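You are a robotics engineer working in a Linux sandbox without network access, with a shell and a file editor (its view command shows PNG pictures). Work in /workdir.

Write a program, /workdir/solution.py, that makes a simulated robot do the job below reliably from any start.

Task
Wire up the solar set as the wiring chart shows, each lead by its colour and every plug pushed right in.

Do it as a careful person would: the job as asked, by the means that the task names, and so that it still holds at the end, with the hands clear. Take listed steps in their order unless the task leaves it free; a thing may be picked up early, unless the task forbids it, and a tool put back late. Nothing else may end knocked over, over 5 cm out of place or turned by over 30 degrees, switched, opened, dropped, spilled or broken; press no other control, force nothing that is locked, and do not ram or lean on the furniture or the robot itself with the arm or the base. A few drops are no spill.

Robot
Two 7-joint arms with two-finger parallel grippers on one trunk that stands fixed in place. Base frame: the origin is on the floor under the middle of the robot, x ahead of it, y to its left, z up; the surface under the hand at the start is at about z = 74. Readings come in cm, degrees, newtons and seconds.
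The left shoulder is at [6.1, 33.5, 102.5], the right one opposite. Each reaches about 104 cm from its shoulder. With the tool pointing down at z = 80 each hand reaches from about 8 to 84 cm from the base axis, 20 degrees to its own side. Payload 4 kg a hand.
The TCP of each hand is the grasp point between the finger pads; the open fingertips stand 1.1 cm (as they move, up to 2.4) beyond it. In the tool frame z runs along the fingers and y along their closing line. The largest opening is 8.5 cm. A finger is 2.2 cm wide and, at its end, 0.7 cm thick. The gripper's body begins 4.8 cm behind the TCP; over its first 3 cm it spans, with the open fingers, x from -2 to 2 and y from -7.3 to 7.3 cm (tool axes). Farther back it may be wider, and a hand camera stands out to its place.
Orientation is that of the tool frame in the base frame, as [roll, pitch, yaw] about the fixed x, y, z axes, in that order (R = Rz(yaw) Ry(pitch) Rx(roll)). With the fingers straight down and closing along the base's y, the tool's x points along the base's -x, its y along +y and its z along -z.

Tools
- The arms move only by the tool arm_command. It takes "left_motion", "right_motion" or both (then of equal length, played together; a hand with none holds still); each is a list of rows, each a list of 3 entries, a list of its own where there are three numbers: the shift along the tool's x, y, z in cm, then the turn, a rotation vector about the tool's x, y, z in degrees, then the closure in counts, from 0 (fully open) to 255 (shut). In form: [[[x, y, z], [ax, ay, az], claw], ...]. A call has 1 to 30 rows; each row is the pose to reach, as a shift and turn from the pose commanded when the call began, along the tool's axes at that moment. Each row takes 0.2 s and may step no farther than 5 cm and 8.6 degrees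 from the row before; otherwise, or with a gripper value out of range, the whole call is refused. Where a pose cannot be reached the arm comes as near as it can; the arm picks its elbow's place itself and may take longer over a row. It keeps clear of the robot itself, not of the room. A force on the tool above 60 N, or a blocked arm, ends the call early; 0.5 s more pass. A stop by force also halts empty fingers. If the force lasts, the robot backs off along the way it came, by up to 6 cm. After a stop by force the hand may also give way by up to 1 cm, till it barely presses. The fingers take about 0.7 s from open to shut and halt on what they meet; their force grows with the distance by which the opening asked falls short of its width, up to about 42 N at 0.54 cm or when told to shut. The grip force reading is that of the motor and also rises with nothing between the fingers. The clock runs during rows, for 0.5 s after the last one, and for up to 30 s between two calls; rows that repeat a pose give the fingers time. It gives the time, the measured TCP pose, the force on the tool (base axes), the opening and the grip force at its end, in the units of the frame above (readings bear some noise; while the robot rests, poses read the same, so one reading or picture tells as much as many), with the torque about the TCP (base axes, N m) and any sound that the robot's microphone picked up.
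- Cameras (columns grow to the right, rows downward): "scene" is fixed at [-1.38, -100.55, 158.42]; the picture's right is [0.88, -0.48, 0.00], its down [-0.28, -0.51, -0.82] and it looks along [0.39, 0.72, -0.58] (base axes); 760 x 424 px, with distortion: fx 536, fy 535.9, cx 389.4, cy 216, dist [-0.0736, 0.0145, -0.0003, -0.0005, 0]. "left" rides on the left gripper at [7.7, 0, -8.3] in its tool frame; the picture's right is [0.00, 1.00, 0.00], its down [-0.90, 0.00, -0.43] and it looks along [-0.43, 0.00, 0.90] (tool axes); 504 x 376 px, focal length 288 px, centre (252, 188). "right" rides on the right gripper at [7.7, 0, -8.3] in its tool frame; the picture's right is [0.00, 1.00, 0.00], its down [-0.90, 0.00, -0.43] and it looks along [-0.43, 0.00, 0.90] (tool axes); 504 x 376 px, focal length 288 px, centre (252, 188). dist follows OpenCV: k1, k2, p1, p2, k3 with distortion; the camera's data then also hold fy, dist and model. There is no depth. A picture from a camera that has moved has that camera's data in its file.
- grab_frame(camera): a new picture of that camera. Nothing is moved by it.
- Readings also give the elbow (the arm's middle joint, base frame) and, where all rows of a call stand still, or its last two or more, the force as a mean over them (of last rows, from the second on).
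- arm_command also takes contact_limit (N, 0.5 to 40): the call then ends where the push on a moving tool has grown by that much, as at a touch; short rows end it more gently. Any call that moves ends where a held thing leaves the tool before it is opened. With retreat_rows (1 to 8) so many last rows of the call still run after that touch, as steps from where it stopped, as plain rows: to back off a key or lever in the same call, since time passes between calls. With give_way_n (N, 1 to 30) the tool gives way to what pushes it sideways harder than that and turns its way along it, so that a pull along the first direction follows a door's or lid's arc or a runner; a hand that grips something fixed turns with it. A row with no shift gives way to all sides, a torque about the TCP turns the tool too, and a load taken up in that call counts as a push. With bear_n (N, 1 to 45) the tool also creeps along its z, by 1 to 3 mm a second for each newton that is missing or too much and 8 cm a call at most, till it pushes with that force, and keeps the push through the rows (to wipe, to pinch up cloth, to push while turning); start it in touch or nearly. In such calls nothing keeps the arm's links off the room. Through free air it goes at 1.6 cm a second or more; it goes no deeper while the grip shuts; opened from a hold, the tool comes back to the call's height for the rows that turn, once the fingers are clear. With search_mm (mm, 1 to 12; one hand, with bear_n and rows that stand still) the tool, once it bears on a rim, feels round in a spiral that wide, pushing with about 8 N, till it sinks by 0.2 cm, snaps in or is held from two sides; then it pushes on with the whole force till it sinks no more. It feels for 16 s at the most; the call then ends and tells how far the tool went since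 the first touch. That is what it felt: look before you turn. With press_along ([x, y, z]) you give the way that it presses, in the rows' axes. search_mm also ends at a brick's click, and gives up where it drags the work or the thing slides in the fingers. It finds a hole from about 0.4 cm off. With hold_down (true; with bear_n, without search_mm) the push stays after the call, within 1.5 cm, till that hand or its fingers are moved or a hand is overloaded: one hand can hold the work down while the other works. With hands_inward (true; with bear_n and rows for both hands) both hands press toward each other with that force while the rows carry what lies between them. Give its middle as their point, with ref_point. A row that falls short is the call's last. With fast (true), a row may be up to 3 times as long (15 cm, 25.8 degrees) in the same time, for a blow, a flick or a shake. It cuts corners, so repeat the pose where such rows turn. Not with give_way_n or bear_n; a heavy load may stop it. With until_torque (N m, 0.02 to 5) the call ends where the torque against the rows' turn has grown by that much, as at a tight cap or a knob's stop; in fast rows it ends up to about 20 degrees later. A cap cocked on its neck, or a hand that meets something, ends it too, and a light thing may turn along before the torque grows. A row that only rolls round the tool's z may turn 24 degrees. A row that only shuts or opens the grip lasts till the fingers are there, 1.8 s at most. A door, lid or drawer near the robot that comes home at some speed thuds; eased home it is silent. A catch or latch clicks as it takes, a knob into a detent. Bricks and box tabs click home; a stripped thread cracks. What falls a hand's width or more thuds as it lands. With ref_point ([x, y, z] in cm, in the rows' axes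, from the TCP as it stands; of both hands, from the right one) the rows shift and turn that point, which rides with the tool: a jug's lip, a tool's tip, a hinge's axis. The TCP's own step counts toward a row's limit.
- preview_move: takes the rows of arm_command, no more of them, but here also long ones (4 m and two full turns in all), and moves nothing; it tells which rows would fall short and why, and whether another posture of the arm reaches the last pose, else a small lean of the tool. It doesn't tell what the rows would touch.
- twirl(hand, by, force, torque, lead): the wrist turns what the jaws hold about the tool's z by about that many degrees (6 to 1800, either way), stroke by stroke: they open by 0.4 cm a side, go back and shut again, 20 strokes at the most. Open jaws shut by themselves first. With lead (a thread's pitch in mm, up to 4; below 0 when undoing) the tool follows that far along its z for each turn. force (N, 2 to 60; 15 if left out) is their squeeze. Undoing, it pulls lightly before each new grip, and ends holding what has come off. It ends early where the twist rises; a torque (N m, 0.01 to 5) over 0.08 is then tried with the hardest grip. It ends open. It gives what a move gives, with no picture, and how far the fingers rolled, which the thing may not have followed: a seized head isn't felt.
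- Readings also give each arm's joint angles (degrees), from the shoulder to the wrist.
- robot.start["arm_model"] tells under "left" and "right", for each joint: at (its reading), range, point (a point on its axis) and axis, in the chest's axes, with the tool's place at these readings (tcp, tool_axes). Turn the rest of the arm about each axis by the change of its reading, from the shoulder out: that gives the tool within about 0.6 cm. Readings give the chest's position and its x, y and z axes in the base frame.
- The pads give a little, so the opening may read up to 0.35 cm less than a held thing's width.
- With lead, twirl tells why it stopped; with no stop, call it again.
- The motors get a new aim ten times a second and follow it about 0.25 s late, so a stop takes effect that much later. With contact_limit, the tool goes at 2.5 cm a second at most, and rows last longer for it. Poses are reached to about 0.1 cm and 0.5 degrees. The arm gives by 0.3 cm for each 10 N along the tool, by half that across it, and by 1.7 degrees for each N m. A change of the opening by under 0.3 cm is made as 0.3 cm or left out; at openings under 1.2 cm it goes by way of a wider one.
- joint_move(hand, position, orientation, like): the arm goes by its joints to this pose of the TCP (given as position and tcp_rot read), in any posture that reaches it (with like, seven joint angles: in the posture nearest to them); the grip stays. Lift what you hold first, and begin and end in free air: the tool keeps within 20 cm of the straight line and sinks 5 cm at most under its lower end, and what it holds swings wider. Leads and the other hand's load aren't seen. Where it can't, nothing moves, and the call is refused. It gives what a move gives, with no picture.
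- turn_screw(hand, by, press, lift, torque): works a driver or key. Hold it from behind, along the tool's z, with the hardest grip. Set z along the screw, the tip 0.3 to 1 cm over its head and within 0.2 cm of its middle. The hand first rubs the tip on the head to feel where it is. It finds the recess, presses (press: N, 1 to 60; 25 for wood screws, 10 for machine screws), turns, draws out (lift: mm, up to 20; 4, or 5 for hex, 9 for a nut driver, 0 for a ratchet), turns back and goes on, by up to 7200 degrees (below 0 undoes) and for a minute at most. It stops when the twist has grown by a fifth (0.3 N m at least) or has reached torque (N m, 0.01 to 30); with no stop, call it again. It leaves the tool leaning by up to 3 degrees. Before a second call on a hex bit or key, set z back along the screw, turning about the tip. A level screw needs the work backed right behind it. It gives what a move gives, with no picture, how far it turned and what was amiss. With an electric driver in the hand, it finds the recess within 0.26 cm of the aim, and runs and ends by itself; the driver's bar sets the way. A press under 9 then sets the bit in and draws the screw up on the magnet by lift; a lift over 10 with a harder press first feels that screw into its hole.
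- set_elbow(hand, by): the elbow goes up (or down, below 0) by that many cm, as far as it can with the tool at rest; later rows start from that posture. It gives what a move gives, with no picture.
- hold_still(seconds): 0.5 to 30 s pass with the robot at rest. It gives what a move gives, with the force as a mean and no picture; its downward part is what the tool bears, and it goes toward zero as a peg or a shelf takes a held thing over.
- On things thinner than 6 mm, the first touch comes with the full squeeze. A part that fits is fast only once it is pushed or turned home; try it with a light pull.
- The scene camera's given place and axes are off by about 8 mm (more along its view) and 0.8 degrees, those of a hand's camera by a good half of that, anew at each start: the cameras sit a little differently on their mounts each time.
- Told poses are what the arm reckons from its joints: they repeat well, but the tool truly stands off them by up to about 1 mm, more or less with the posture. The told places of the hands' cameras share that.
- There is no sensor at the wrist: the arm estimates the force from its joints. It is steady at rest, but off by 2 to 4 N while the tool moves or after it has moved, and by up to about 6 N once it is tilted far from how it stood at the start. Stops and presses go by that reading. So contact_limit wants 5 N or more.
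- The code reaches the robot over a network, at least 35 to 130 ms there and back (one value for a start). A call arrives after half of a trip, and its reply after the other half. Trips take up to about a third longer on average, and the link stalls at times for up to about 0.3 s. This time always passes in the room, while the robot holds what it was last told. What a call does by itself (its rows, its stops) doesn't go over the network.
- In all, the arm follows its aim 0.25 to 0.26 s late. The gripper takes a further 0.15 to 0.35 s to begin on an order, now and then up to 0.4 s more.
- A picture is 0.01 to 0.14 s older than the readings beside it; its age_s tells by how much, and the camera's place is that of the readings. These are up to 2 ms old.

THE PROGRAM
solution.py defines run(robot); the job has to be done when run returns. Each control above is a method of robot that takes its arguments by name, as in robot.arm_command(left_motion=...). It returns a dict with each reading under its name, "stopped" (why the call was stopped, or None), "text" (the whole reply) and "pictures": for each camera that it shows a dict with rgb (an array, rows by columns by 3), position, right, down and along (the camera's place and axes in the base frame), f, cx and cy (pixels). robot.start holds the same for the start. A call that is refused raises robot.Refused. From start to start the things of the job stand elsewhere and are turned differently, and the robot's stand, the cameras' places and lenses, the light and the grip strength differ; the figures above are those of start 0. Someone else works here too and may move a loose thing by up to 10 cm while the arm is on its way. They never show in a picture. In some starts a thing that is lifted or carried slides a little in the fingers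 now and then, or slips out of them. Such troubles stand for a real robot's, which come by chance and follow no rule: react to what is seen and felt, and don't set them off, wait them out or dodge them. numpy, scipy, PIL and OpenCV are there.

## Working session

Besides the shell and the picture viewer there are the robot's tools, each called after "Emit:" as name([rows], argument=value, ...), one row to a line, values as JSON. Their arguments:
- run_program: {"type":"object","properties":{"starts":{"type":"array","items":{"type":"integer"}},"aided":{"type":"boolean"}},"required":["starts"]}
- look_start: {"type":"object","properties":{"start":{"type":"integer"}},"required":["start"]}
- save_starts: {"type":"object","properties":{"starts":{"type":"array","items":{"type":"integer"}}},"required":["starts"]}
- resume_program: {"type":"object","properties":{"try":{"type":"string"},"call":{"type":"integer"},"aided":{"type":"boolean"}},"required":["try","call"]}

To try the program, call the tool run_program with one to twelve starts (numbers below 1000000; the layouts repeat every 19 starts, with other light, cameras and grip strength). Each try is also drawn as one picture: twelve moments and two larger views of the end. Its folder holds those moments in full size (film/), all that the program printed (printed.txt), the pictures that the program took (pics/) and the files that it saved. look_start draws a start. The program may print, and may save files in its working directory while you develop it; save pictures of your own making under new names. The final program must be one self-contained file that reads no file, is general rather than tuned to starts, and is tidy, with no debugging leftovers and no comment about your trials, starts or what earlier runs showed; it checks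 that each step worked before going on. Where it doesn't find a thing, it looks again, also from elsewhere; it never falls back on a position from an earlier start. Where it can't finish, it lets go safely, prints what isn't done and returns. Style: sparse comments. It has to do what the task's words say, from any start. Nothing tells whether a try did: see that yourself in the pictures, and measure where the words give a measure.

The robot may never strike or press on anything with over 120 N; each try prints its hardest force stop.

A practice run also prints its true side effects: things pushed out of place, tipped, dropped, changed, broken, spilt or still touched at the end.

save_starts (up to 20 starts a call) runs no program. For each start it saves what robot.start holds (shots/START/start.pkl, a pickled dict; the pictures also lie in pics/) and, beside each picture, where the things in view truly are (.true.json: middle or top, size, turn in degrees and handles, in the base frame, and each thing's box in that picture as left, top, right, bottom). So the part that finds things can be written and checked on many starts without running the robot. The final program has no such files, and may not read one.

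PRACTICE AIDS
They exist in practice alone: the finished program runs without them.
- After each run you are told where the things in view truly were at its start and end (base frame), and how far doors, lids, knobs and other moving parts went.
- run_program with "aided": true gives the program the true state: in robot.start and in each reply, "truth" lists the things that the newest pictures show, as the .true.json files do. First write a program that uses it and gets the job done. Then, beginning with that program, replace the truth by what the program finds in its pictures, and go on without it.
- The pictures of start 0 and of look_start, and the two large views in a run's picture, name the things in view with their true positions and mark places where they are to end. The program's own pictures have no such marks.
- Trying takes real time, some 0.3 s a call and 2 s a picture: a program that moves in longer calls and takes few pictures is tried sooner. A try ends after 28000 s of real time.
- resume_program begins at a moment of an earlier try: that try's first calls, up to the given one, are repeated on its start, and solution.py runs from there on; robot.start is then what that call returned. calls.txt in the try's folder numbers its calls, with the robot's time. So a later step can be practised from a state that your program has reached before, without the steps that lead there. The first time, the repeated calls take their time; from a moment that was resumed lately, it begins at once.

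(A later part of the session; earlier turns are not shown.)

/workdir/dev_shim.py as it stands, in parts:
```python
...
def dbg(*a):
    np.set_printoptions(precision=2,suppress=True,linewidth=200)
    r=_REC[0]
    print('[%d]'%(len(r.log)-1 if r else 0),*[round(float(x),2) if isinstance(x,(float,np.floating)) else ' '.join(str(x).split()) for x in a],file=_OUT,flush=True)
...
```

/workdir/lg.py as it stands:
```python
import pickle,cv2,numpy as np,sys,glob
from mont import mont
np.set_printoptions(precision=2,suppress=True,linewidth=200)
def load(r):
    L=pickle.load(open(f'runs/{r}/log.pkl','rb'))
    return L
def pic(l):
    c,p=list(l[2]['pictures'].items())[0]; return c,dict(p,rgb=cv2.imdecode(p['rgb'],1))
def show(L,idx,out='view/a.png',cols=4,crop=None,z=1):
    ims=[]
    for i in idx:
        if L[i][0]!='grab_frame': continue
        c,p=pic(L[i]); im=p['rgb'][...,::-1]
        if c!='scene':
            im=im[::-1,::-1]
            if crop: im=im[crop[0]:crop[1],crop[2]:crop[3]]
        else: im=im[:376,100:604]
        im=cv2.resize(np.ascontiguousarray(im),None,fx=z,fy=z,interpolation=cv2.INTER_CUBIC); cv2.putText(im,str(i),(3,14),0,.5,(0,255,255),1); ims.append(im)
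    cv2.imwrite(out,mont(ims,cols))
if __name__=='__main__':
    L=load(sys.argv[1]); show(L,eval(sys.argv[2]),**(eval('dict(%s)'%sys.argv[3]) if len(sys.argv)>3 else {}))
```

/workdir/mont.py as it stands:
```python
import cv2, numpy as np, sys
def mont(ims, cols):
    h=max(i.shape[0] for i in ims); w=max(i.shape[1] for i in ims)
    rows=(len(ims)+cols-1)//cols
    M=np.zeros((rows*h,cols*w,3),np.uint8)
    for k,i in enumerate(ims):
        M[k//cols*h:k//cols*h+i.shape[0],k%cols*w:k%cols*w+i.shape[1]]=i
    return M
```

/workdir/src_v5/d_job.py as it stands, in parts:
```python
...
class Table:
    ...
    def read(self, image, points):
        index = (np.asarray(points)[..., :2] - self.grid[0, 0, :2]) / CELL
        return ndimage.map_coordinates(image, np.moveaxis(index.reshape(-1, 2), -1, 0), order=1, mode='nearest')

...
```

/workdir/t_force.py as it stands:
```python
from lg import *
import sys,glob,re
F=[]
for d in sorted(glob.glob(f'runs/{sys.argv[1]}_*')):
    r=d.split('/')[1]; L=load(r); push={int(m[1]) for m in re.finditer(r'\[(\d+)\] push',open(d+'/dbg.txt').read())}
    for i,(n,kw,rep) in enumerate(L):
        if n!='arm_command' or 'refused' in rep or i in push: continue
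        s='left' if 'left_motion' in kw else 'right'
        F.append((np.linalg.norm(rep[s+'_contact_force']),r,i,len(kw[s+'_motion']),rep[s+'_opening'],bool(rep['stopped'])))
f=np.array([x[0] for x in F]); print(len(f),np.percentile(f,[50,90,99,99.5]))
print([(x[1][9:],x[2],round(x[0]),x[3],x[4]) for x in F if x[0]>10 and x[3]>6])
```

```bash
cd /workdir; export OMP_NUM_THREADS=1 OPENBLAS_NUM_THREADS=1; python3 - <<'E'
from lg import *
L=load('028_start52'); print(L[495][2]['stopped']); print([ (i,l[0]) for i,l in enumerate(L[484:504],484) if l[0]=='grab_frame'])
show(L,[i for i in range(484,504) if L[i][0]=='grab_frame'],cols=3)
E
python3 t_force.py 028 | tail -15 | cut -c1-200; python3 - <<'E'
import re,glob,numpy as np
for d in sorted(glob.glob('/workdir/runs/0*')):
    L=open(d+'/dbg.txt').read().split('\n')
    for n,l in enumerate(L):
        if '] gripped' in l:
            v=[np.array(x.split(),float) for x in re.findall(r'\[([-\d.e+ ]+)\]',l)[1:]]
            if np.linalg.norm(v[1])>7 or v[0][2]>-.1:
                nx=[x for x in L[n+1:n+14] if 'TROUBLE' in x or 'True 1' in x and 'push' in x or 'STOPPED' in x][:1]
                print(d[-11:],l.split('gripped')[0],l.split()[2],v[0][[0,2]],v[1],[x[:32] for x in nx])
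E
```

```text
stopped in row 1 (right hand): the force on the tool passed its limit at 60 N (the readings are from after the stop); the commanded pose is now the measured one
[(487, 'grab_frame'), (490, 'grab_frame'), (502, 'grab_frame')]
5747 [ 2.09 15.35 23.48 24.05]
[('38', 434, 16, 7, 2.28)]
/014_start1 [359]  0.0 [-0.46  0.05] [-1.89 -0.5   5.8 ] ['[360] STOPPED stopped in row 2 (']
/014_start1 [375]  0.0 [-0.54  0.  ] [-2.59  1.    5.1 ] ['[376] STOPPED stopped in row 2 (']
014_start10 [311]  1.16 [-0.3  -0.06] [1.2  1.81 9.4 ] ['[319] STOPPED stopped in row 13 ']
014_start11 [112]  1.16 [-0.33 -0.03] [ 2.1 -0.7 -1.9] ['[118] TROUBLE the plug could not']
014_start11 [472]  1.2 [-0.49 -0.23] [ 2.4  -1.79  9.  ] ['[486] push 19 [ 0.08 0.01 0.03 0']
014_start16 [373]  1.19 [-0.42 -0.26] [-4.51  1.7   6.89] ['[383] push 25 [ 0.02 -0.04 0.02 ']
/014_start3 [377]  1.2 [-0.43 -0.22] [1.76 0.21 7.  ] ['[385] push 19 [-0.24 0.05 0.02 0']
/014_start4 [436]  1.21 [-0.34 -0.17] [-1.81  0.09  7.1 ] ['[448] push 19 [ 0.02 -0.04 -0.14']
/014_start4 [513]  1.21 [-0.44 -0.2 ] [-1.89  0.4   6.9 ] ['[548] push 19 [-0.01 -0.03 -0.07']
028_start38 [260]  1.2 [-0.4  -0.37] [-2.01  3.6   8.9 ] ['[272] push 19 [ 0.08 0.02 0.01 -']
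028_start38 [377]  1.2 [-0.36 -0.23] [-2.1 -0.8  7.7] ['[391] push 19 [-0.03 -0. -0.03 0']
028_start38 [599]  1.17 [-0.27 -0.26] [3.81 1.1  5.99] ['[611] push 19 [ 0.04 -0.01 0.05 ']
028_start46 [528]  1.19 [-0.42 -0.12] [3.1 0.9 6.6] ['[541] push 19 [ 0.38 -0.01 0.16 ']
028_start52 [494]  1.15 [-0.33  0.1 ] [-1.31 -4.48 10.01] ['[495] STOPPED stopped in row 1 (']
```

View /workdir/view/a.png

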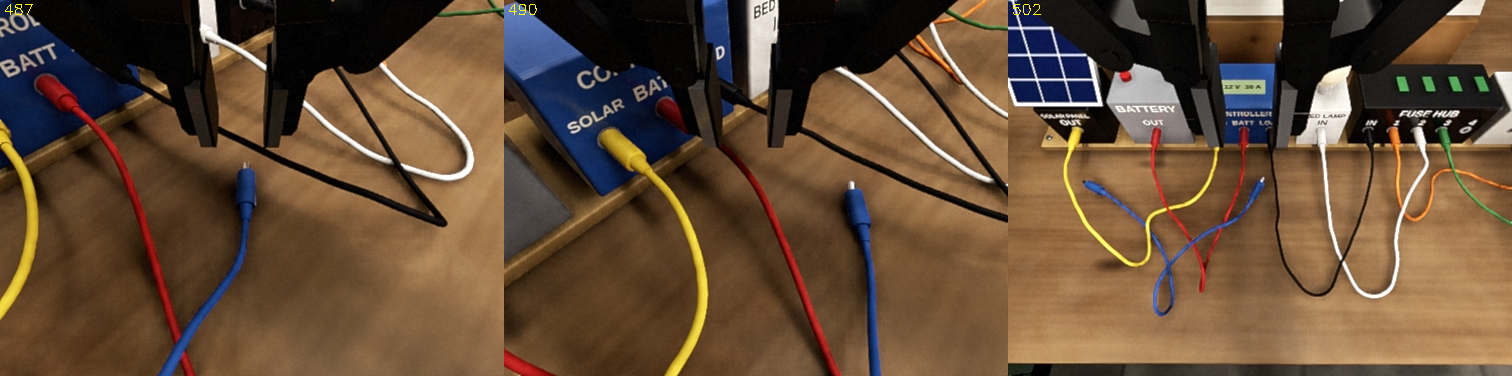

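```bash
cd /workdir && ls && wc -l src/* && cat build.sh && cat dev_shim.py && cat src/a_head.py
```

```text
__pycache__
ba0.py
ba1.py
base.py
base2.py
build.sh
cal0.pkl
candA.pkl
candB.pkl
coarse.pkl
d.sh
dev_resume.py
dev_shim.py
geo.py
lg.py
light.pkl
mk_cand.py
mk_pairs.py
mont.py
ov_n2.pkl
ov_n212.pkl
ov_new.pkl
ov_new07.pkl
ov_new12.pkl
ov_new13.pkl
ov_old.pkl
ov_old13.pkl
pairs011.pkl
pics
prev.pkl
res.sh
rgb.pkl
rp.py
runs
shots
sm.py
solution.py
src
src_v1
src_v2
src_v3
src_v4
src_v5
start0
t_board.py
t_cal.py
t_cal5.py
t_calls.py
t_cand.py
t_cmp.py
t_col.py
t_cord.py
t_cross.py
t_depth.py
t_dry.py
t_force.py
t_gap.py
t_hand.py
t_hind.py
t_ik.py
t_ins.py
t_land.py
t_lay.py
t_light.py
t_lin.py
t_map.py
t_mix.py
t_near.py
t_ortho.py
t_ov.py
t_paint.py
t_pair.py
t_post.py
t_prev.py
t_push.py
t_q.py
t_rgb.py
t_room.py
t_see.py
t_snap.py
t_stat.py
t_thin.py
t_top.py
t_tug.py
view
  109 src/a_head.py
  307 src/b_vision.py
  290 src/c_arm.py
  612 src/d_job.py
 1318 total
#!/bin/bash
cd /workdir
cat src/a_head.py src/b_vision.py src/c_arm.py src/d_job.py dev_shim.py > solution.py
[ -n "$1" ] && echo "$1" >> solution.py
python3 -m py_compile solution.py && wc -l solution.py


# ---- development only
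import pickle as _pickle, time as _time, traceback as _tb
class _Rec:
    def __init__(s, robot):
        s.r=robot; s.Refused=robot.Refused; s.start=robot.start; s.log=[('start',{},s.pack(robot.start))]; s.t0=_time.time()
    def pack(s, reply):
        o=dict(reply)
        o['pictures']={c:dict(p,rgb=cv2.imencode('.png',p['rgb'])[1]) for c,p in reply.get('pictures',{}).items()}
        return o
    def __getattr__(s, name):
        def call(**kw):
            try: reply=getattr(s.r,name)(**kw)
            except s.Refused as e:
                s.log.append((name,kw,{'refused':str(e)})); dbg('REFUSED',name,e); raise
            s.log.append((name,kw,s.pack(reply)))
            if reply.get('stopped'): dbg('STOPPED',reply['stopped'][:110])
            return reply
        return call
_REC=[None]
import io as _io
_OUT=_io.StringIO() if 'DRY' not in globals() else None
def dbg(*a):
    np.set_printoptions(precision=2,suppress=True,linewidth=200)
    r=_REC[0]
    print('[%d]'%(len(r.log)-1 if r else 0),*[round(float(x),2) if isinstance(x,(float,np.floating)) else ' '.join(str(x).split()) for x in a],file=_OUT,flush=True)
def dev_look(arm): arm.look()
def dev_leg(arm,hanging):
    if hanging and arm.place[2]>40: arm.look(); dbg('top',arm.place,arm.force(),arm.joints)
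    return True
_run=run
def run(robot):
    rec=_REC[0]=_Rec(robot)
    try: _run(rec)
    except Exception: print(_tb.format_exc())
    finally:
        open('dbg.txt','w').write(_OUT.getvalue()); _pickle.dump(rec.log,open('log.pkl','wb')); print('wall %.0f s, cpu %.0f s'%(_time.time()-rec.t0,_time.process_time()))
"""Wires up the solar set as its chart shows.

Lengths are in cm, angles in degrees. The work is planned in the board's frame: its origin is on
the table under the leftmost socket, x points into the boxes, y to the left and z up.
A place is (x, y, z, yaw, pitch, roll); the hand's place is that of its shut fingertips, with x
pointing away from its camera and z up the fingers.
"""
import collections
import functools
import itertools

import cv2
import numpy as np
from scipy import ndimage, optimize, spatial
from scipy.sparse import csgraph
from scipy.spatial.transform import Rotation

# The leads that lie nearest to the boxes come first, before wired ones hang over them.
CHART = {
    'yellow': ('solar panel out', 'controller solar'),
    'orange': ('fuse hub 1', 'door lamp in'),
    'red': ('battery out', 'controller batt'),
    'white': ('fuse hub 2', 'bed lamp in'),
    'black': ('controller load', 'fuse hub in'),
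    'green': ('fuse hub 3', 'tap pump in'),
    'blue': ('fuse hub 4', 'fan in'),
}
SOCKETS = {name: np.array([0.0, -along, 5.0]) for name, along in {
    'solar panel out': 0.0, 'battery out': 11.5, 'controller solar': 20.2, 'controller batt': 24.0,
    'controller load': 27.8, 'bed lamp in': 35.0, 'fuse hub in': 41.8, 'fuse hub 1': 45.3,
    'fuse hub 2': 48.8, 'fuse hub 3': 52.3, 'fuse hub 4': 55.8, 'fan in': 62.5,
    'door lamp in': 70.5, 'tap pump in': 78.5}.items()}
ROW = np.array(list(SOCKETS.values()))
TABLE_HEIGHT = 74.0
TABLE = (-29.5, -1.0, -100.0, 26.0)     # its free part: x from, x to, y from, y to

# The parts of a plug, as (x, radius) at both ends, from the middle of its body.
BODY = ((-1.3, 0.6), (1.3, 0.6))
TAIL = ((-2.35, 0.28), (-1.3, 0.4))
PIN = ((1.3, 0.28), (2.25, 0.28))

# Chroma (red less green, blue less green) of the leads, in units of the table's own colour.
CHROMA = {'yellow': (-0.34, -0.8), 'red': (0.7, 0.22), 'blue': (-0.55, 1.3), 'orange': (0.33, -0.42),
          'green': (-0.66, -0.16), 'white': (-0.32, 0.57)}

TCP = np.array([[-1, 0, 0, 0], [0, 1, 0, 0], [0, 0, -1, 2.38], [0, 0, 0, 1]])
STIFFNESS = np.array([1100, 1100, 1100, 1100, 275, 275, 275])      # of the joints, in N m per radian
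UPPER_ARM, FOREARM, HAND = 42.1, 31.4, 33.3
GAP, SHUT = 2.1, 0.0
SNAG = 14.0     # N
ROUNDS, ATTEMPTS = 3, 10


class Trouble(Exception):
    pass


def frame(place):
    """The pose of a place, or of each of several; angles left out are 0."""
    place = np.asarray(place, float)
    place = np.concatenate([place, np.zeros(place.shape[:-1] + (6 - place.shape[-1],))], axis=-1)
    pose = np.tile(np.eye(4), place.shape[:-1] + (1, 1))
    pose[..., :3, :3] = Rotation.from_euler('ZXY', place[..., [3, 5, 4]] * [1, 1, -1], degrees=True).as_matrix()
    pose[..., :3, 3] = place[..., :3]
    return pose


def place_of(pose, near_yaw=0.0):
    yaw, roll, dip = Rotation.from_matrix(pose[:3, :3]).as_euler('ZXY', degrees=True)
    return np.r_[pose[:3, 3], near_yaw + wrap(yaw - near_yaw), -dip, roll]


def first(option):
    return option[0]


def wrap(angle):
    return (angle + 180) % 360 - 180


def apply(pose, points):
    return np.asarray(points, float) @ pose[:3, :3].T + pose[:3, 3]


def shifted(place, x=0.0, y=0.0, z=0.0, yaw=0.0):
    return np.asarray(place, float) + [x, y, z, yaw, 0, 0]


def heading(yaw):
    return np.array([np.cos(np.radians(yaw)), np.sin(np.radians(yaw))])


def bearing(vector):
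    return np.degrees(np.arctan2(vector[1], vector[0]))


def excess(value, limit):
    return np.maximum(value - limit, 0)


def ramp(value, zero, one):
    return np.clip((value - zero) / (one - zero), 0, 1)


def on_table(points, margin=0.0):
    x, y = points[..., 0], points[..., 1]
    return (x > TABLE[0] + margin) & (x < TABLE[1] - margin) & (y > TABLE[2] + margin) & (y < TABLE[3] - margin)
```

```bash
cd /workdir && cat src/b_vision.py
```

```text
# ---------------------------------------------------------------- pictures

class View:
    """A picture from a hand's camera; its arm knows where the camera truly sits."""

    def __init__(self, arm, picture):
        self.arm, self.rgb, self.told_f = arm, picture['rgb'], picture['f']
        self.centre = np.array([picture['cx'], picture['cy']]) - 0.5
        self.told = np.eye(4)
        axes = np.array([picture['right'], picture['down'], picture['along']]).T
        self.told[:3, :3] = Rotation.from_matrix(axes).as_matrix()
        self.told[:3, 3] = picture['position']
        self.opening, self.joints = arm.opening, arm.joints
        self.painted = None
        self.update()

    def update(self):
        to_board = np.linalg.inv(self.arm.board_at(self.joints))
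        self.pose = to_board @ self.told @ frame(self.arm.camera_error[:6])
        self.inverse = np.linalg.inv(self.pose)
        self.hand = to_board @ self.told @ np.linalg.inv(self.arm.mount)
        self.f = self.told_f * (1 + self.arm.camera_error[6] / 100)

    def project(self, points):
        q = apply(self.inverse, points)
        return q[..., :2] / np.maximum(q[..., 2:], 0.5) * self.f + self.centre

    def on_level(self, pixels, z):
        rays = np.insert((pixels - self.centre) / self.f, 2, 1, axis=-1) @ self.pose[:3, :3].T
        return self.pose[:3, 3] + rays * (z - self.pose[2, 3]) / np.minimum(rays[..., 2:], -1e-3)

    def sample(self, image, points):
        uv = self.project(points).astype(np.float32)
        return cv2.remap(image, uv[..., 0], uv[..., 1], cv2.INTER_LINEAR)

    def scale(self, point):
        return self.f / apply(self.inverse, point)[2]

    def unhidden(self):
        """1 where the fingers don't hide the picture."""
        mask = np.ones(self.rgb.shape[:2], np.uint8)
        w = self.opening / 2
        pad = [(1.2, w - 0.03, -0.1), (1.2, w + 0.8, -0.1), (1.2, w + 1.4, 0.5),
               (1.3, w + 1.7, 3.9), (1.2, w - 0.03, 3.9)]
        link = [(1.6, w - 0.03, 3.4), (1.6, w + 3.7, 3.8), (2.1, 7.3, 9.0), (2.1, 0.4, 9.0)]
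        for part, side in itertools.product((pad, link), (1, -1)):
            corners = [(x * face, y * side, z) for x, y, z in part for face in (1, -1)]
            outline = cv2.convexHull((self.project(apply(self.hand, corners)) * 8).astype(np.int32))
            cv2.fillConvexPoly(mask, outline, 0, shift=3)
        return mask.astype(np.float32)

    def paint(self):
        """How much of each pixel each lead covers, from 0 to about 1."""
        if self.painted is None:
            self.free = self.unhidden()
            pixels = np.stack(np.mgrid[:self.rgb.shape[0], :self.rgb.shape[1]][::-1], axis=-1)
            self.table = on_table(self.on_level(pixels, 0.3)) & (self.free > 0)
            rgb = cv2.GaussianBlur(self.rgb, (0, 0), 0.6).astype(float)
            if self.table.sum() > 15000:
                self.arm.wood = np.median(rgb[self.table], axis=0)
            ratio = (rgb + 10.0) / (self.arm.wood + 10.0)
            light = np.where(self.table, np.minimum(ratio.mean(axis=2), 2.5), 1)
            light = cv2.medianBlur((100 * light).astype(np.uint8), min(int(4.5 * self.f / self.pose[2, 3]), 120) | 1)
            red, green, blue = np.moveaxis(ratio, -1, 0) / np.maximum(light / 100, 0.5)
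            paint = {}
            for colour, (a, b) in CHROMA.items():
                amount = ((red - green) * a + (blue - green) * b) / (a * a + b * b)
                aside = np.abs((red - green) * b - (blue - green) * a) / (a * a + b * b)
                paint[colour] = np.maximum(amount, 0) * ramp(aside / np.maximum(amount, 0.3), 0.75, 0.4)
            paint['blue'] *= ramp(blue / red, 1.2, 1.6) * ramp(red, 1.2, 0.95)
            paint['white'] = np.minimum(paint['white'], (red - 0.7) / 0.55) * ramp(blue / red, 2.6, 2.1)
            paint['white'] *= ramp(red, 0.85, 1.1)
            paint['green'] *= ramp(red, 1.25, 1.05)
            gloss = {'orange': ramp(red, 1.1, 1.65) * ramp(red - np.maximum(green, blue), 0, 0.12) * ramp(green, 0.95, 1.1),
                     'yellow': ramp(red, 1.1, 1.6) * ramp(green - np.maximum(red, blue), 0, 0.15)}
            for colour in gloss:
                paint[colour] = np.maximum(paint[colour] * ramp(red, 0.7, 1.1), gloss[colour])
            # Where the picture is overexposed, clipped channels shift the hue of these two.
            r, g, b = np.moveaxis(rgb, -1, 0)
            orange = ramp(r, 232, 248) * ramp(r - g, 27, 42) * ramp(g - b, 142, 122) * ramp(blue / green, 0.92, 0.75)
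            yellow = ramp(g, 230, 245) * ramp(g - b, 50, 75) * ramp(green, 1.1, 1.25)
            paint['orange'] = np.maximum(paint['orange'], orange)
            paint['yellow'] = np.maximum(paint['yellow'] * (1 - orange), yellow)
            coloured = ndimage.maximum_filter(np.max([paint[c] for c in ('blue', 'green', 'red')], axis=0), 7)
            paint['black'] = ramp(1.5 * blue - 2.5 * red, -0.7, -0.2) * ramp(red, 0.85, 0.65) * ramp(coloured, 0.45, 0.3)
            grey = np.max([red, green, blue], axis=0).astype(np.float32)
            kernel = np.ones((int(1.1 * self.f / self.pose[2, 3]) | 1,) * 2)
            lines = ramp(cv2.morphologyEx(grey, cv2.MORPH_BLACKHAT, kernel), 0.1, 0.35) * ramp(grey, 0.95, 0.8)
            coloured = ndimage.maximum_filter(np.max([paint[c] for c in CHROMA], axis=0), len(kernel))
            self.dark_lines = (lines * ramp(coloured, 0.5, 0.3)).astype(np.float32)
            self.painted = {colour: (np.clip(amount, 0, 1.5) * self.free).astype(np.float32)
                            for colour, amount in paint.items()}
        return self.painted

    def others(self, colour):
        paint = self.paint()
        strongest = np.max([paint[c] for c in CHART if c != colour], axis=0)
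        return ((strongest > 0.5) & (strongest > paint[colour])).astype(np.float32)


# ---------------------------------------------------------------- the board

def dark_spots(view):
    """Places at the sockets' height where a dark spot has a light ring round it."""
    grey = cv2.GaussianBlur(view.rgb.min(axis=2).astype(np.float32), (0, 0), 0.7)
    v, u = np.nonzero((grey == ndimage.minimum_filter(grey, 3))
                      & (ndimage.maximum_filter(grey, 9) > grey + 30))
    points = view.on_level(np.c_[u, v], ROW[0, 2])
    depth = apply(view.inverse, points)[:, 2]
    radii = np.linspace(0.2, 0.65, 6)[:, None, None] * view.f / depth
    angles = np.radians(np.arange(0, 360, 30))[:, None]
    ring = ndimage.map_coordinates(grey, [v + radii * np.sin(angles), u + radii * np.cos(angles)], order=1)
    rise = ring.max(axis=0) - grey[v, u]
    return points[(depth < 75) & (rise.min(axis=0) > np.maximum(22, 0.4 * rise.max(axis=0))), :2]


def match_row(spots):
    """Where the row of sockets fits the spots best, and about how many of them agree."""
    best = 0.0, None
    if len(spots):
        tree = spatial.cKDTree(spots)
        for yaw in range(-90, 91):
            row = apply(frame([0, 0, 0, yaw]), ROW)[:, :2]
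            origins = (spots[:, None] - row[1::2]).reshape(-1, 2)
            misses = tree.query(origins[:, None] + row, distance_upper_bound=3)[0]
            votes = np.exp(-(misses / 1.2) ** 2).sum(axis=1)
            if votes.max() > best[0]:
                best = votes.max(), np.r_[origins[votes.argmax()], 0, yaw]
    return best


def find_ring(view, socket, reach):
    """The middle of an empty socket on the boxes' front plane, or None."""
    cell, radius = 0.04, 14
    uv = view.project(socket)
    if (uv < 12).any() or (uv > 2 * view.centre - 12).any() or not 6 < view.scale(socket) < 40:
        return None
    span = np.arange(-round(reach / cell) - radius, round(reach / cell) + radius + 1) * cell
    z, y = np.meshgrid(span, span, indexing='ij')
    patch = view.sample(view.rgb, socket + np.stack([0 * y, y, z], axis=-1)).mean(axis=2, dtype=np.float32)
    r = np.hypot(*np.mgrid[-radius:radius + 1, -radius:radius + 1])
    ring = cv2.GaussianBlur(np.clip(r - 0.3 / cell + 0.5, 0, 1).astype(np.float32), (0, 0), 1.5)
    fit = cv2.matchTemplate(patch, ring, cv2.TM_CCOEFF_NORMED, mask=(r < radius - 0.5).astype(np.float32))
    fit = np.nan_to_num(fit, posinf=0, neginf=0)
    i, j = np.unravel_index(fit.argmax(), fit.shape)
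    if fit[i, j] < 0.88 or not 0 < min(i, j) <= max(i, j) < len(fit) - 1:
        return None
    if np.ptp(patch[i:i + 2 * radius + 1, j:j + 2 * radius + 1][r < radius - 2]) < 25:
        return None
    dz, dy = ((a - c) / (2 * (a - 2 * b + c)) for a, b, c in (fit[i - 1:i + 2, j], fit[i, j - 1:j + 2]))
    return socket + [0, span[j + radius] + dy * cell, span[i + radius] + dz * cell]


def adjust(arm, views, reach):
    """Fits the board's place and the errors of camera and joints to the sockets seen; gives the misses in px."""
    seen = []
    for view in views:
        rings = [(socket, find_ring(view, socket, reach)) for socket in ROW]
        rings = np.array([pair for pair in rings if pair[1] is not None])
        if len(rings) >= 2:
            seen.append((view, rings[:, 0], view.project(rings[:, 1])))

    def misses(state):
        arm.site, arm.camera_error, arm.joint_error = frame(state[:4]), state[4:11], state[11:]
        for view in views:
            view.update()
        return [(view.project(sockets) - pixels).ravel() for view, sockets, pixels in seen]

    def weighed(state):
        pixels = np.concatenate([[], *misses(state)])
        return np.r_[np.arcsinh(pixels / reach) * reach / 0.15, (state[2] - TABLE_HEIGHT) / 0.15,
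                     state[4:11] / [0.5, 0.5, 1.0, 0.6, 0.6, 0.6, 0.2], state[11:] / 0.08]

    start = np.r_[place_of(arm.site)[:4], arm.camera_error, arm.joint_error]
    return [np.abs(pixels) for pixels in misses(optimize.least_squares(weighed, start).x)]


# ---------------------------------------------------------------- plugs

def outline_distance(view, pose, part, pixels):
    """Distance in px of pixels from the outline of a part of a plug, below 0 inside it."""
    turn = np.radians(np.arange(0, 360, 15))
    rims = [np.c_[np.full(24, x), r * np.cos(turn), r * np.sin(turn)] for x, r in part]
    points = view.project(apply(pose, np.concatenate(rims)))
    axis = points[24:].mean(axis=0) - points[:24].mean(axis=0)
    flanks = np.radians([84, 87, 93, 96, 264, 267, 273, 276])
    angles = np.arctan2(axis[1], axis[0]) + np.r_[turn, flanks]
    normals = np.array([np.cos(angles), np.sin(angles)])
    return (pixels @ normals - (points @ normals).max(axis=0)).max(axis=1)


class Patch:
    """The pixels round a plug in one view, to compare its outline with."""

    def __init__(self, view, colour, pose, margin):
        self.view = view
        scale = view.scale(pose[:3, 3])
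        middle, size = view.project(pose[:3, 3]), (3.0 + margin) * scale
        low = np.maximum(middle - size, 0).astype(int)
        high = np.minimum(middle + size, 2 * view.centre).astype(int)
        pixels = np.mgrid[low[0]:max(low[0], high[0]), low[1]:max(low[1], high[1])].reshape(2, -1).T
        body, tail, pin = (outline_distance(view, pose, part, pixels) for part in (BODY, TAIL, PIN))
        cord = outline_distance(view, pose, ((-3.8, 0.9), (-2.75, 0.6)), pixels)
        at = pixels[:, 1], pixels[:, 0]
        paint = view.paint()[colour][at]
        keep = (np.minimum(body, tail) < margin * scale) & (cord > 0) & (view.free[at] > 0)
        keep &= view.others(colour)[at] == 0
        if colour in ('white', 'black'):
            keep &= (pin > 0.1 * scale) | (body < 0)
        core = keep & (body < -0.15 * scale)
        self.seen = core.sum() / max(1, (body < -0.15 * scale).sum())
        full = np.clip(np.percentile(paint[core], 40), 0.6, 2.0) if core.sum() > 5 else 1.0
        self.pixels, self.paint = pixels[keep].astype(float), np.minimum(paint[keep] / full, 1)

    def drawn(self, pose, grow=0.0):
        distance = np.minimum(*(outline_distance(self.view, pose, part, self.pixels) for part in (BODY, TAIL)))
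        return 0.5 - 0.5 * np.tanh((distance - grow) / 1.6)

    def overlap(self, pose):
        drawn = self.drawn(pose)
        return np.minimum(drawn, self.paint).sum() / max(1.0, np.maximum(drawn, self.paint).sum())


def fit_plug(views, colour, pose, sigma, margins=(0.7, 0.35)):
    """Fits a plug's outline to the views. Sigma: how far each of x, y, z, yaw, pitch may differ."""
    sigma = np.array(sigma, float)
    free, change = sigma > 0, np.zeros(5)

    def moved(values):
        change[free] = values[:free.sum()]
        return pose @ frame(change)

    def misses(values, patches):
        now = moved(values)
        return np.concatenate([p.drawn(now, grow) - p.paint for p, grow in zip(patches, values[free.sum():])]
                              + [values[:free.sum()] / sigma[free], values[free.sum():] / 0.7])

    values = np.zeros(free.sum() + len(views))
    steps = np.r_[np.array([0.1, 0.1, 0.1, 3, 3])[free], np.ones(len(views))]
    for margin in margins:
        patches = [Patch(view, colour, moved(values), margin) for view in views]
        values = optimize.least_squares(lambda v: misses((v - 100) * steps, patches), values / steps + 100,
                                        diff_step=5e-4, max_nfev=15, ftol=1e-3).x
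        values = (values - 100) * steps
    return moved(values), min(p.overlap(moved(values)) * (p.seen > 0.3) for p in patches)


def locate_plug(views, colour, pose):
    """A plug's pose from several views; it rests on the table unless it is clearly seen to be propped up."""
    pose, overlap = fit_plug(views, colour, pose, [1, 1, 0.5, 20, 10])
    x, y, z, yaw, pitch, _ = place_of(pose)
    dbg('free', place_of(pose))
    doubt = {'black': 8, 'white': 5}.get(colour, 3)
    pitch = (pitch - 1.5) * ramp(abs(pitch - 1.5), doubt, doubt + 2)
    resting = max(heading(abs(pitch)) @ (radius, abs(end)) for end, radius in BODY + PIN)
    return fit_plug(views, colour, frame([x, y, max(resting, z - 0.35), yaw, pitch]), [1, 1, 0, 20, 0], (0.35,))[0], overlap


def locate_cord(views, colour, pose):
    """The middle of a piece of cord near a pose, on the table or over it, or None."""
    trials = np.array(list(itertools.product([0], np.arange(-3, 3.05, 0.1), np.arange(0.25, 5.6, 0.25), range(-30, 31, 10))))
    poses = frame(place_of(pose) * [1, 1, 0, 1, 0, 0]) @ frame(trials)
    pieces = poses[:, None, :3, 3] + np.linspace(-0.9, 0.9, 7)[:, None] * poses[:, None, :3, 0]
    paints = [cv2.GaussianBlur(np.minimum(view.paint()[colour], 1), (0, 0), 1.5) for view in views]
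    cover = np.min([view.sample(paint, pieces).mean(axis=1) for view, paint in zip(views, paints)], axis=0)
    best = np.argmax(cover - np.abs(trials) @ [0, 0.04, 0.02, 0.001])
    return poses[best, :3, 3] if cover[best] > 0.45 else None


CELL = 0.15


def level_grid(z):
    """Points over the table and a little beyond it."""
    return np.moveaxis(np.mgrid[TABLE[0] - 3:2:CELL, TABLE[2]:TABLE[3]:CELL, z:z + 1], 0, -1)[:, :, 0]


def find_plugs(view, colour):
    """The plugs of one colour that lie on the table in this view, best first."""
    points = level_grid(0.6)
    paint = view.sample(np.minimum(view.paint()[colour], 1), points)
    thick = cv2.GaussianBlur(paint, (0, 0), 0.45 / CELL) - 0.7 * cv2.GaussianBlur(paint, (0, 0), 1.5 / CELL)
    peaks = np.argwhere((thick > 0.3) & (thick == ndimage.maximum_filter(thick, 13)) & on_table(points, 0.8))
    body = np.mgrid[-1.1:1.2:0.22, -0.35:0.4:0.35].reshape(2, -1).T
    flanks = np.array([(x, y) for x in np.arange(-1.2, 2.1, 0.4) for y in (-1.05, 1.05)] + [(2.7, 0), (3.1, 0)] * 3)
    tail = np.array([(x, 0) for x in np.arange(-2.9, -1.5, 0.2)])
    trials = np.array(list(itertools.product(np.arange(-0.9, 1, 0.3), (-0.15, 0, 0.15), range(0, 360, 8))))
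    along = heading(trials[:, 2]).T
    across = along @ [[0, 1], [-1, 0]]
    plugs = []
    for peak in sorted(peaks, key=lambda p: -thick[tuple(p)])[:8]:
        def mean_at(shape):
            xy = ((shape[:, :1] + trials[:, 0])[..., None] * along + (shape[:, 1:] + trials[:, 1])[..., None] * across)
            return ndimage.map_coordinates(paint, np.moveaxis(peak + xy / CELL, -1, 0), order=1).mean(axis=0)

        score = mean_at(body) - 1.2 * mean_at(flanks) + 0.4 * mean_at(tail)
        k = score.argmax()
        xy = points[tuple(peak)][:2] + trials[k, 0] * along[k] + trials[k, 1] * across[k]
        if score[k] > 0.55 and all(np.linalg.norm(xy - p[:2, 3]) > 1.1 for p, _ in plugs):
            pose, overlap = fit_plug([view], colour, frame([*xy, 0.6, trials[k, 2]]), [1, 1, 0, 20, 0], (0.6,))
            ahead = view.sample(view.paint()[colour], apply(pose, np.mgrid[2:3.3:0.2, -0.8:0.9:0.1, 0:1].T[0]))
            overlap -= 0.15 * (ahead.max(axis=0).min() > 0.3)
            if overlap > 0.58 and all(np.linalg.norm(pose[:2, 3] - p[:2, 3]) > 1.1 for p, _ in plugs):
                plugs.append((pose, overlap))
    return sorted(plugs, key=lambda plug: -plug[1])
```

```bash
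cd /workdir && cat src/c_arm.py
```

```text
# ---------------------------------------------------------------- the arms

def hull_points():
    """Points on the hand's surface, in its own frame, with the fingers nearly shut."""
    chains = [[(1.1, 1.8, 0), (1.1, 2.3, 0.6), (1.3, 2.5, 3.6), (1.5, 4.5, 4.3), (2, 6.9, 9.3), (2, 6.9, 10)],
              [(2.8, 2.8, 12.5), (2.8, 2.8, 34)], [(3.9, 0, 12.5), (3.9, 0, 34)], [(0, 4.2, 10.5), (0, 4.2, 34)]]
    points = [np.linspace(a, b, 5) * (x, y, 1) for chain in chains for a, b in zip(chain, chain[1:])
              for x in (1, -1) for y in (1, -1)]
    fittings = [(5.4, 1.5, 10.9), (5.4, 1.5, 14.4), (-9.1, 1.5, 10.7), (-10.2, 1.5, 12.9), (-6.6, 1.5, 11.7),
                (-9.2, 4.7, 16.3), (-9.2, 4.7, 19)]
    return np.concatenate(points + [np.array(fittings) * (1, y, 1) for y in (1, -1)])


HULL = hull_points()


def is_clear(place, seated=(), margin=0.4):
    """Whether the hand keeps off the board, what stands on it and the plugs in the given sockets."""
    x, y, z = apply(frame(place), HULL).T
    x = x + margin
    top = np.select([x > 13, x > 7, x > 2.2, x > 0, x > -0.7], [99, 22, 19.5, 11, 1.1], -9)
    if ((z < top + margin) & (((y < 9.5) & (y > -87)) | (x > 13))).any():
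        return False
    return not any(((x > -4.2) & (np.abs(y - SOCKETS[name][1]) < 0.9) & (np.abs(z - 5) < 1.3)).any() for name in seated)


def between(path, step, turn):
    """Places along a path, without its first one, at most a step or a turn apart."""
    places = []
    for a, b in zip(path, path[1:]):
        count = max(np.linalg.norm(b[:3] - a[:3]) / step, np.linalg.norm(b[3:] - a[3:]) / turn, 1)
        places += list(np.linspace(a, b, int(np.ceil(count)) + 1)[1:])
    return places


class Arm:
    """One arm with its camera, and its own reckoning of where the board stands."""

    def __init__(self, cell, side):
        self.cell, self.robot, self.side = cell, cell.robot, side
        self.sign = 1 if side == 'left' else -1
        self.model = self.robot.start['arm_model'][side]
        self.chest = frame(self.robot.start['chest position'])
        self.shoulder = apply(self.chest, self.model['point'][1])
        self.rest = frame([30, 42 * self.sign, 108, 45 * self.sign])
        self.site = self.board = frame([0, 0, TABLE_HEIGHT])
        self.camera_error, self.joint_error, self.mount = np.zeros(7), np.zeros(7), np.eye(4)
        self.mount = np.linalg.inv(self.measured()) @ View(self, self.robot.start['pictures'][side]).told
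        self.calibrated, self.wood = False, None
        self.claw = self.opening
        self.resume()

    def reading(self, name):
        return np.array(self.cell.reply[f'{self.side}_{name}'], float)

    @property
    def opening(self):
        return float(self.reading('opening'))

    @property
    def joints(self):
        return self.reading('joint angles')

    def links(self, joints):
        """How each link stands at these joint angles, against how it stood at the start."""
        turns = np.tile(np.eye(4), (7, 1, 1))
        angles = (joints - self.model['at'])[:, None]
        turns[:, :3, :3] = Rotation.from_rotvec(angles * self.model['axis'], degrees=True).as_matrix()
        turns[:, :3, 3] = [point - apply(turn, point) for turn, point in zip(turns, self.model['point'])]
        return list(itertools.accumulate(turns, np.matmul, initial=self.chest))[1:]

    def board_at(self, joints):
        """Where the board seems to stand by the arm's readings in this posture."""
        return self.links(joints)[-1] @ np.linalg.inv(self.links(joints + self.joint_error)[-1]) @ self.site

    def measured(self):
        """The hand's pose in the base frame."""
        pose = frame(self.reading('position'))
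        pose[:3, :3] = Rotation.from_euler('xyz', self.reading('tcp_rot'), degrees=True).as_matrix()
        return pose @ np.linalg.inv(TCP)

    def in_board(self, pose):
        """The place of a pose in the base frame; its yaw counts the wrist's whole turns."""
        return place_of(np.linalg.inv(self.board) @ pose, self.yaw - place_of(self.board)[3])

    @property
    def place(self):
        return self.in_board(self.aim)

    @property
    def actual(self):
        return self.in_board(self.measured())

    def force(self):
        return self.board[:3, :3].T @ self.reading('contact_force')

    def rows(self, places):
        claw = int(np.clip(round((8.55 - self.claw) * 29.8), 0, 255)) if self.claw else 255
        rows, before = [], np.zeros(3)
        for step in np.linalg.inv(self.aim @ TCP) @ self.board @ frame(places) @ TCP:
            turn = Rotation.from_matrix(step[:3, :3]).as_rotvec(degrees=True)
            other_way = turn * (1 - 360 / max(np.linalg.norm(turn), 1e-9))
            before = min(turn, other_way, key=lambda t: np.linalg.norm(t - before))
            rows.append([step[:3, 3].tolist(), before.tolist(), claw])
        return {f'{self.side}_motion': rows}

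    def send(self, places, **options):
        """One call; False if it was stopped."""
        self.cell.reply = self.robot.arm_command(**self.rows(places), **options)
        self.aim = self.board @ frame(places[-1])
        self.yaw = places[-1][3] + place_of(self.board)[3]
        self.board = self.board_at(self.joints)
        if self.cell.reply['stopped']:
            self.resume()
        return not self.cell.reply['stopped']

    def resume(self):
        """Takes the measured pose as the one commanded."""
        self.aim, self.board = self.measured(), self.board_at(self.joints)
        wrist = apply(self.aim, [0, 0, HAND]) - self.shoulder
        self.yaw = place_of(self.aim, bearing(wrist) + self.sign * (180 - self.joints[6]))[3]

    def move(self, *path, step=4.0, ease=3, rest=1, **options):
        """Goes through the places, gaining and losing speed over some rows; False if the hand didn't get there."""
        places = [self.place] * (ease - 1) + between([self.place, *path], step, 8.0) + [path[-1]] * (ease - 1 + rest)
        places = np.lib.stride_tricks.sliding_window_view(places, ease, axis=0).mean(axis=-1)
        longest = 30 if np.ptp(places[:, 3]) < 160 else 21
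        parts = np.array_split(places, -(-len(places) // longest))
        free = all(self.send(part, **options) and np.linalg.norm(self.force()) < SNAG for part in parts)
        miss = self.actual - self.place
        if not free or np.linalg.norm(miss[:3]) > 0.8 or np.abs(miss[3:]).max() > 3:
            self.resume()
            return False
        return True

    def settle(self, *path, **options):
        """Like move, but to within a fraction of a millimetre."""
        arrived = self.move(*path, step=2.0, rest=2, **options)
        miss = self.actual - path[-1]
        if arrived and (np.abs(miss[:3]).max() > 0.07 or np.abs(miss[3:]).max() > 0.6):
            self.resume()
            arrived = self.move(path[-1])
        return arrived

    def grip(self, opening):
        self.claw = opening
        self.send([self.place])
        return self.opening

    def look(self):
        return View(self, self.robot.grab_frame(camera=self.side)['pictures'][self.side])

    def strain(self, places):
        """How hard each place is on the arm, with its elbow swung the best way: 0 is easy, inf out of reach."""
        poses = self.board @ frame(places)
        wrist = poses[:, :3, 3] + HAND * poses[:, :3, 2] - self.shoulder
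        stretch = np.linalg.norm(wrist, axis=1)
        out = wrist / stretch[:, None]
        side = np.cross([0, 0, 1], out) / np.hypot(out[:, :1], out[:, 1:2])
        cosine = np.clip((FOREARM ** 2 + stretch ** 2 - UPPER_ARM ** 2) / (2 * FOREARM * stretch), -1, 1)[:, None]
        swing = np.arange(-40, 51, 10)[:, None]
        up, aside = heading(self.sign * swing[..., None])
        forearm = cosine * out - np.sqrt(1 - cosine ** 2) * (up * np.cross(out, side) + aside * side)
        x, y, z = np.einsum('kni,nij->jkn', forearm, poses[:, :3, :3])
        bend = np.degrees(np.arccos(np.clip(-z, -1, 1)))
        yaw = np.asarray(places)[:, 3] + place_of(self.board)[3] - bearing(out.T)
        twist = np.abs(180 - self.sign * (yaw - wrap(bearing((x, y)) + yaw)))
        cost = 3 * excess(bend, 103) + 2 * excess(twist, 155) + 0.5 * excess(-swing, 0) + 0.5 * excess(swing, 30)
        cost = np.where((bend < 114) & (twist < 172), cost, np.inf).min(axis=0)
        cost += 1.5 * excess(25, np.where((twist < 150) & (swing > 10), bend, 90).min(axis=0))
        return np.where((stretch > 27) & (stretch < 72.5), cost + 8 * excess(stretch, 68) + 5 * excess(34, stretch), np.inf)

    def effort(self, path):
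        return self.strain(between(path, 8, 25)).max() + 0.1 * np.abs(np.diff([place[3] for place in path])).sum()

    def turns(self, options):
        """Those of the (cost, place, ...) options that the arm can take, in each turn of its wrist, easiest first."""
        options = [(cost, shifted(place, yaw=turn), *more) for cost, place, *more in options for turn in (-360, 0, 360)]
        strains = self.strain([option[1] for option in options]) if options else []
        return sorted([(cost + strain, *more) for (cost, *more), strain in zip(options, strains) if strain < np.inf], key=first)

    def lead(self, place):
        """How far the command must be ahead of a place for each newton of push towards the boxes."""
        links = np.linalg.inv(self.board) @ self.links(self.joints)
        axes = np.array([link[:3, :3] @ axis for link, axis in zip(links, self.model['axis'])])
        levers = np.cross(axes, [place[:3] - apply(link, point) for link, point in zip(links, self.model['point'])])
        bends = levers[:, 0] / 100 / STIFFNESS
        x, y, z = np.degrees(bends @ axes)
        return np.r_[bends @ levers, z, -y, x]

    def bear(self, place, force):
        """Aims at a place while pushing this hard towards the boxes; False if stopped."""
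        aim = place + force * self.lead(place)
        return self.send([(self.place + aim) / 2, aim, aim])

    def can_follow(self, path):
        """Whether the arm, from where it stands, keeps to the whole path."""
        try:
            return 'fall short' not in self.robot.preview_move(**self.rows(between([self.place, *path], 30, 40)))['text']
        except self.robot.Refused:
            return False

    def aimed(self, target, distance, yaw, tilt):
        """The hand's place from which its camera sees a point just under the fingertips."""
        turned = frame([0, 0, 0, yaw, tilt])
        camera = target - apply(turned, distance * np.array([0.235, 0, -0.972]))
        return np.r_[camera - apply(turned, self.mount[:3, 3]), yaw, tilt, 0]

    def route(self, goal):
        """A path for the empty hand: up, across while turning, and down."""
        start, paths = self.place, []
        near = np.linalg.norm(start[:2] - goal[:2]) < 10 and abs(start[3] - goal[3]) < 30
        for level, share in itertools.product((6 if near else 10, 14, 18, 23, 28), (1, 0)):
            over = [np.r_[p[:2], max(p[2], level), p[3:]] for p in (start, goal)]
            if not share:
                x = min(start[0], goal[0], -14)
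                over[1:1] = [np.r_[x, start[1], level, start[3:]], np.r_[x, goal[1], level, goal[3:]]]
            if all(is_clear(p, margin=1.5) for p in between(over, 3, 10)[:-1]):
                path = [p for p, before in zip(over + [goal], [start] + over) if np.abs(p - before).max() > 0.01]
                paths.append((self.effort([start, *path]) + level + 8 * (1 - share), path))
        return min(paths, key=first)[1] if paths else None

    def reach(self, place):
        """Takes the empty hand to a place."""
        if np.abs(self.joints[[0, 2, 4]]).max() > 145 or self.joints[5] < -35:
            self.unwind()
        if np.abs(place - self.place).max() < 0.05:
            return True
        path = self.route(place)
        return bool(path) and self.can_follow(path) and self.move(*path, rest=2)

    def go(self, options):
        """Takes the empty hand to the easiest of the (cost, place) options."""
        ranked = [(cost + 0.1 * abs(place[3] - self.place[3]), place) for cost, place in self.turns(options)]
        return any(self.reach(place) for _, place in sorted(ranked, key=first)[:6])

    def park(self):
        return self.go([(0, place_of(np.linalg.inv(self.board) @ self.rest))]) or self.unwind()

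    def unwind(self):
        """Brings the joints back to a roomy posture, well clear of the boxes."""
        x, y, z = self.place[:3]
        self.move(np.r_[x, y, max(z, 15), self.place[3:]], np.r_[min(x, -20), y, max(z, 25), self.place[3:]])
        goal = self.rest @ TCP
        try:
            self.cell.reply = self.robot.joint_move(
                hand=self.side, position=goal[:3, 3].tolist(), like=[-20 * self.sign, 0, 0, 90, 0, 90, 150],
                orientation=Rotation.from_matrix(goal[:3, :3]).as_euler('xyz', degrees=True).tolist())
        except self.robot.Refused:
            return False
        self.resume()
        dbg('unwound', self.side, self.joints)
        return True

    def make_room(self, place):
        """Lowers the elbow where the way to a place would lead it over the shoulder, which winds up the joints."""
        _, aside, height = self.reading('elbow') - self.shoulder
        wanted = min(7 - 0.8 * np.sign(aside) * (place - self.place)[1], 30)
        if self.joints[1] > 0 and abs(self.joints[0]) > 70 and wanted > abs(aside) + 1:
            by = min(np.sqrt(UPPER_ARM ** 2 - wanted ** 2) - height, -1.0)
            self.cell.reply = self.robot.set_elbow(hand=self.side, by=float(by))
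            self.resume()
            dbg('elbow', by, self.joints, self.place)

    def calibrate(self):
        """Looks at the sockets from several sides to learn the board's place and the errors of camera and joints."""
        shoulder = apply(np.linalg.inv(self.board), self.shoulder)
        middle = np.clip(shoulder[1] - 12 * self.sign, -58, -20)
        views = []
        for side, distance, yaw, tilt in ((0, 30, 0, 20), (-14, 26, 0, 35), (-10, 27, -38, 40), (0, 25, 0, 50),
                                          (14, 26, 0, 35), (10, 27, 38, 40), (-8, 30, 35, 25), (8, 30, -20, 25),
                                          (0, 30, 20, 35), (-20, 30, -20, 35), (20, 30, 20, 35), (-20, 26, 10, 25),
                                          (20, 26, -10, 25), (0, 24, -25, 22), (0, 24, 25, 22)):
            place = self.aimed(np.array([0, middle + side * self.sign, 5]), distance, yaw * self.sign, tilt)
            if min(self.turns([(0, place)]), key=first, default=[np.inf])[0] < 25 and self.go([(0, place)]):
                views.append(self.look())
                if len(views) >= 7 and self.learn(views):
                    return True
        return len(views) >= 4 and self.learn(views)

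    def learn(self, views):
        for reach in (1.3, 0.8, 0.4):
            misses = adjust(self, views, reach)
        self.board = self.board_at(self.joints)
        pixels = np.concatenate([[], *misses])
        self.calibrated = len(misses) >= 4 and len(pixels) >= 40 and np.percentile(pixels, 85) < 0.45
        dbg('calibrated', self.side, len(views), len(misses), len(pixels), np.percentile(pixels, [50, 85, 100]), place_of(self.site)[:4], self.camera_error, self.joint_error)
        return self.calibrated
```

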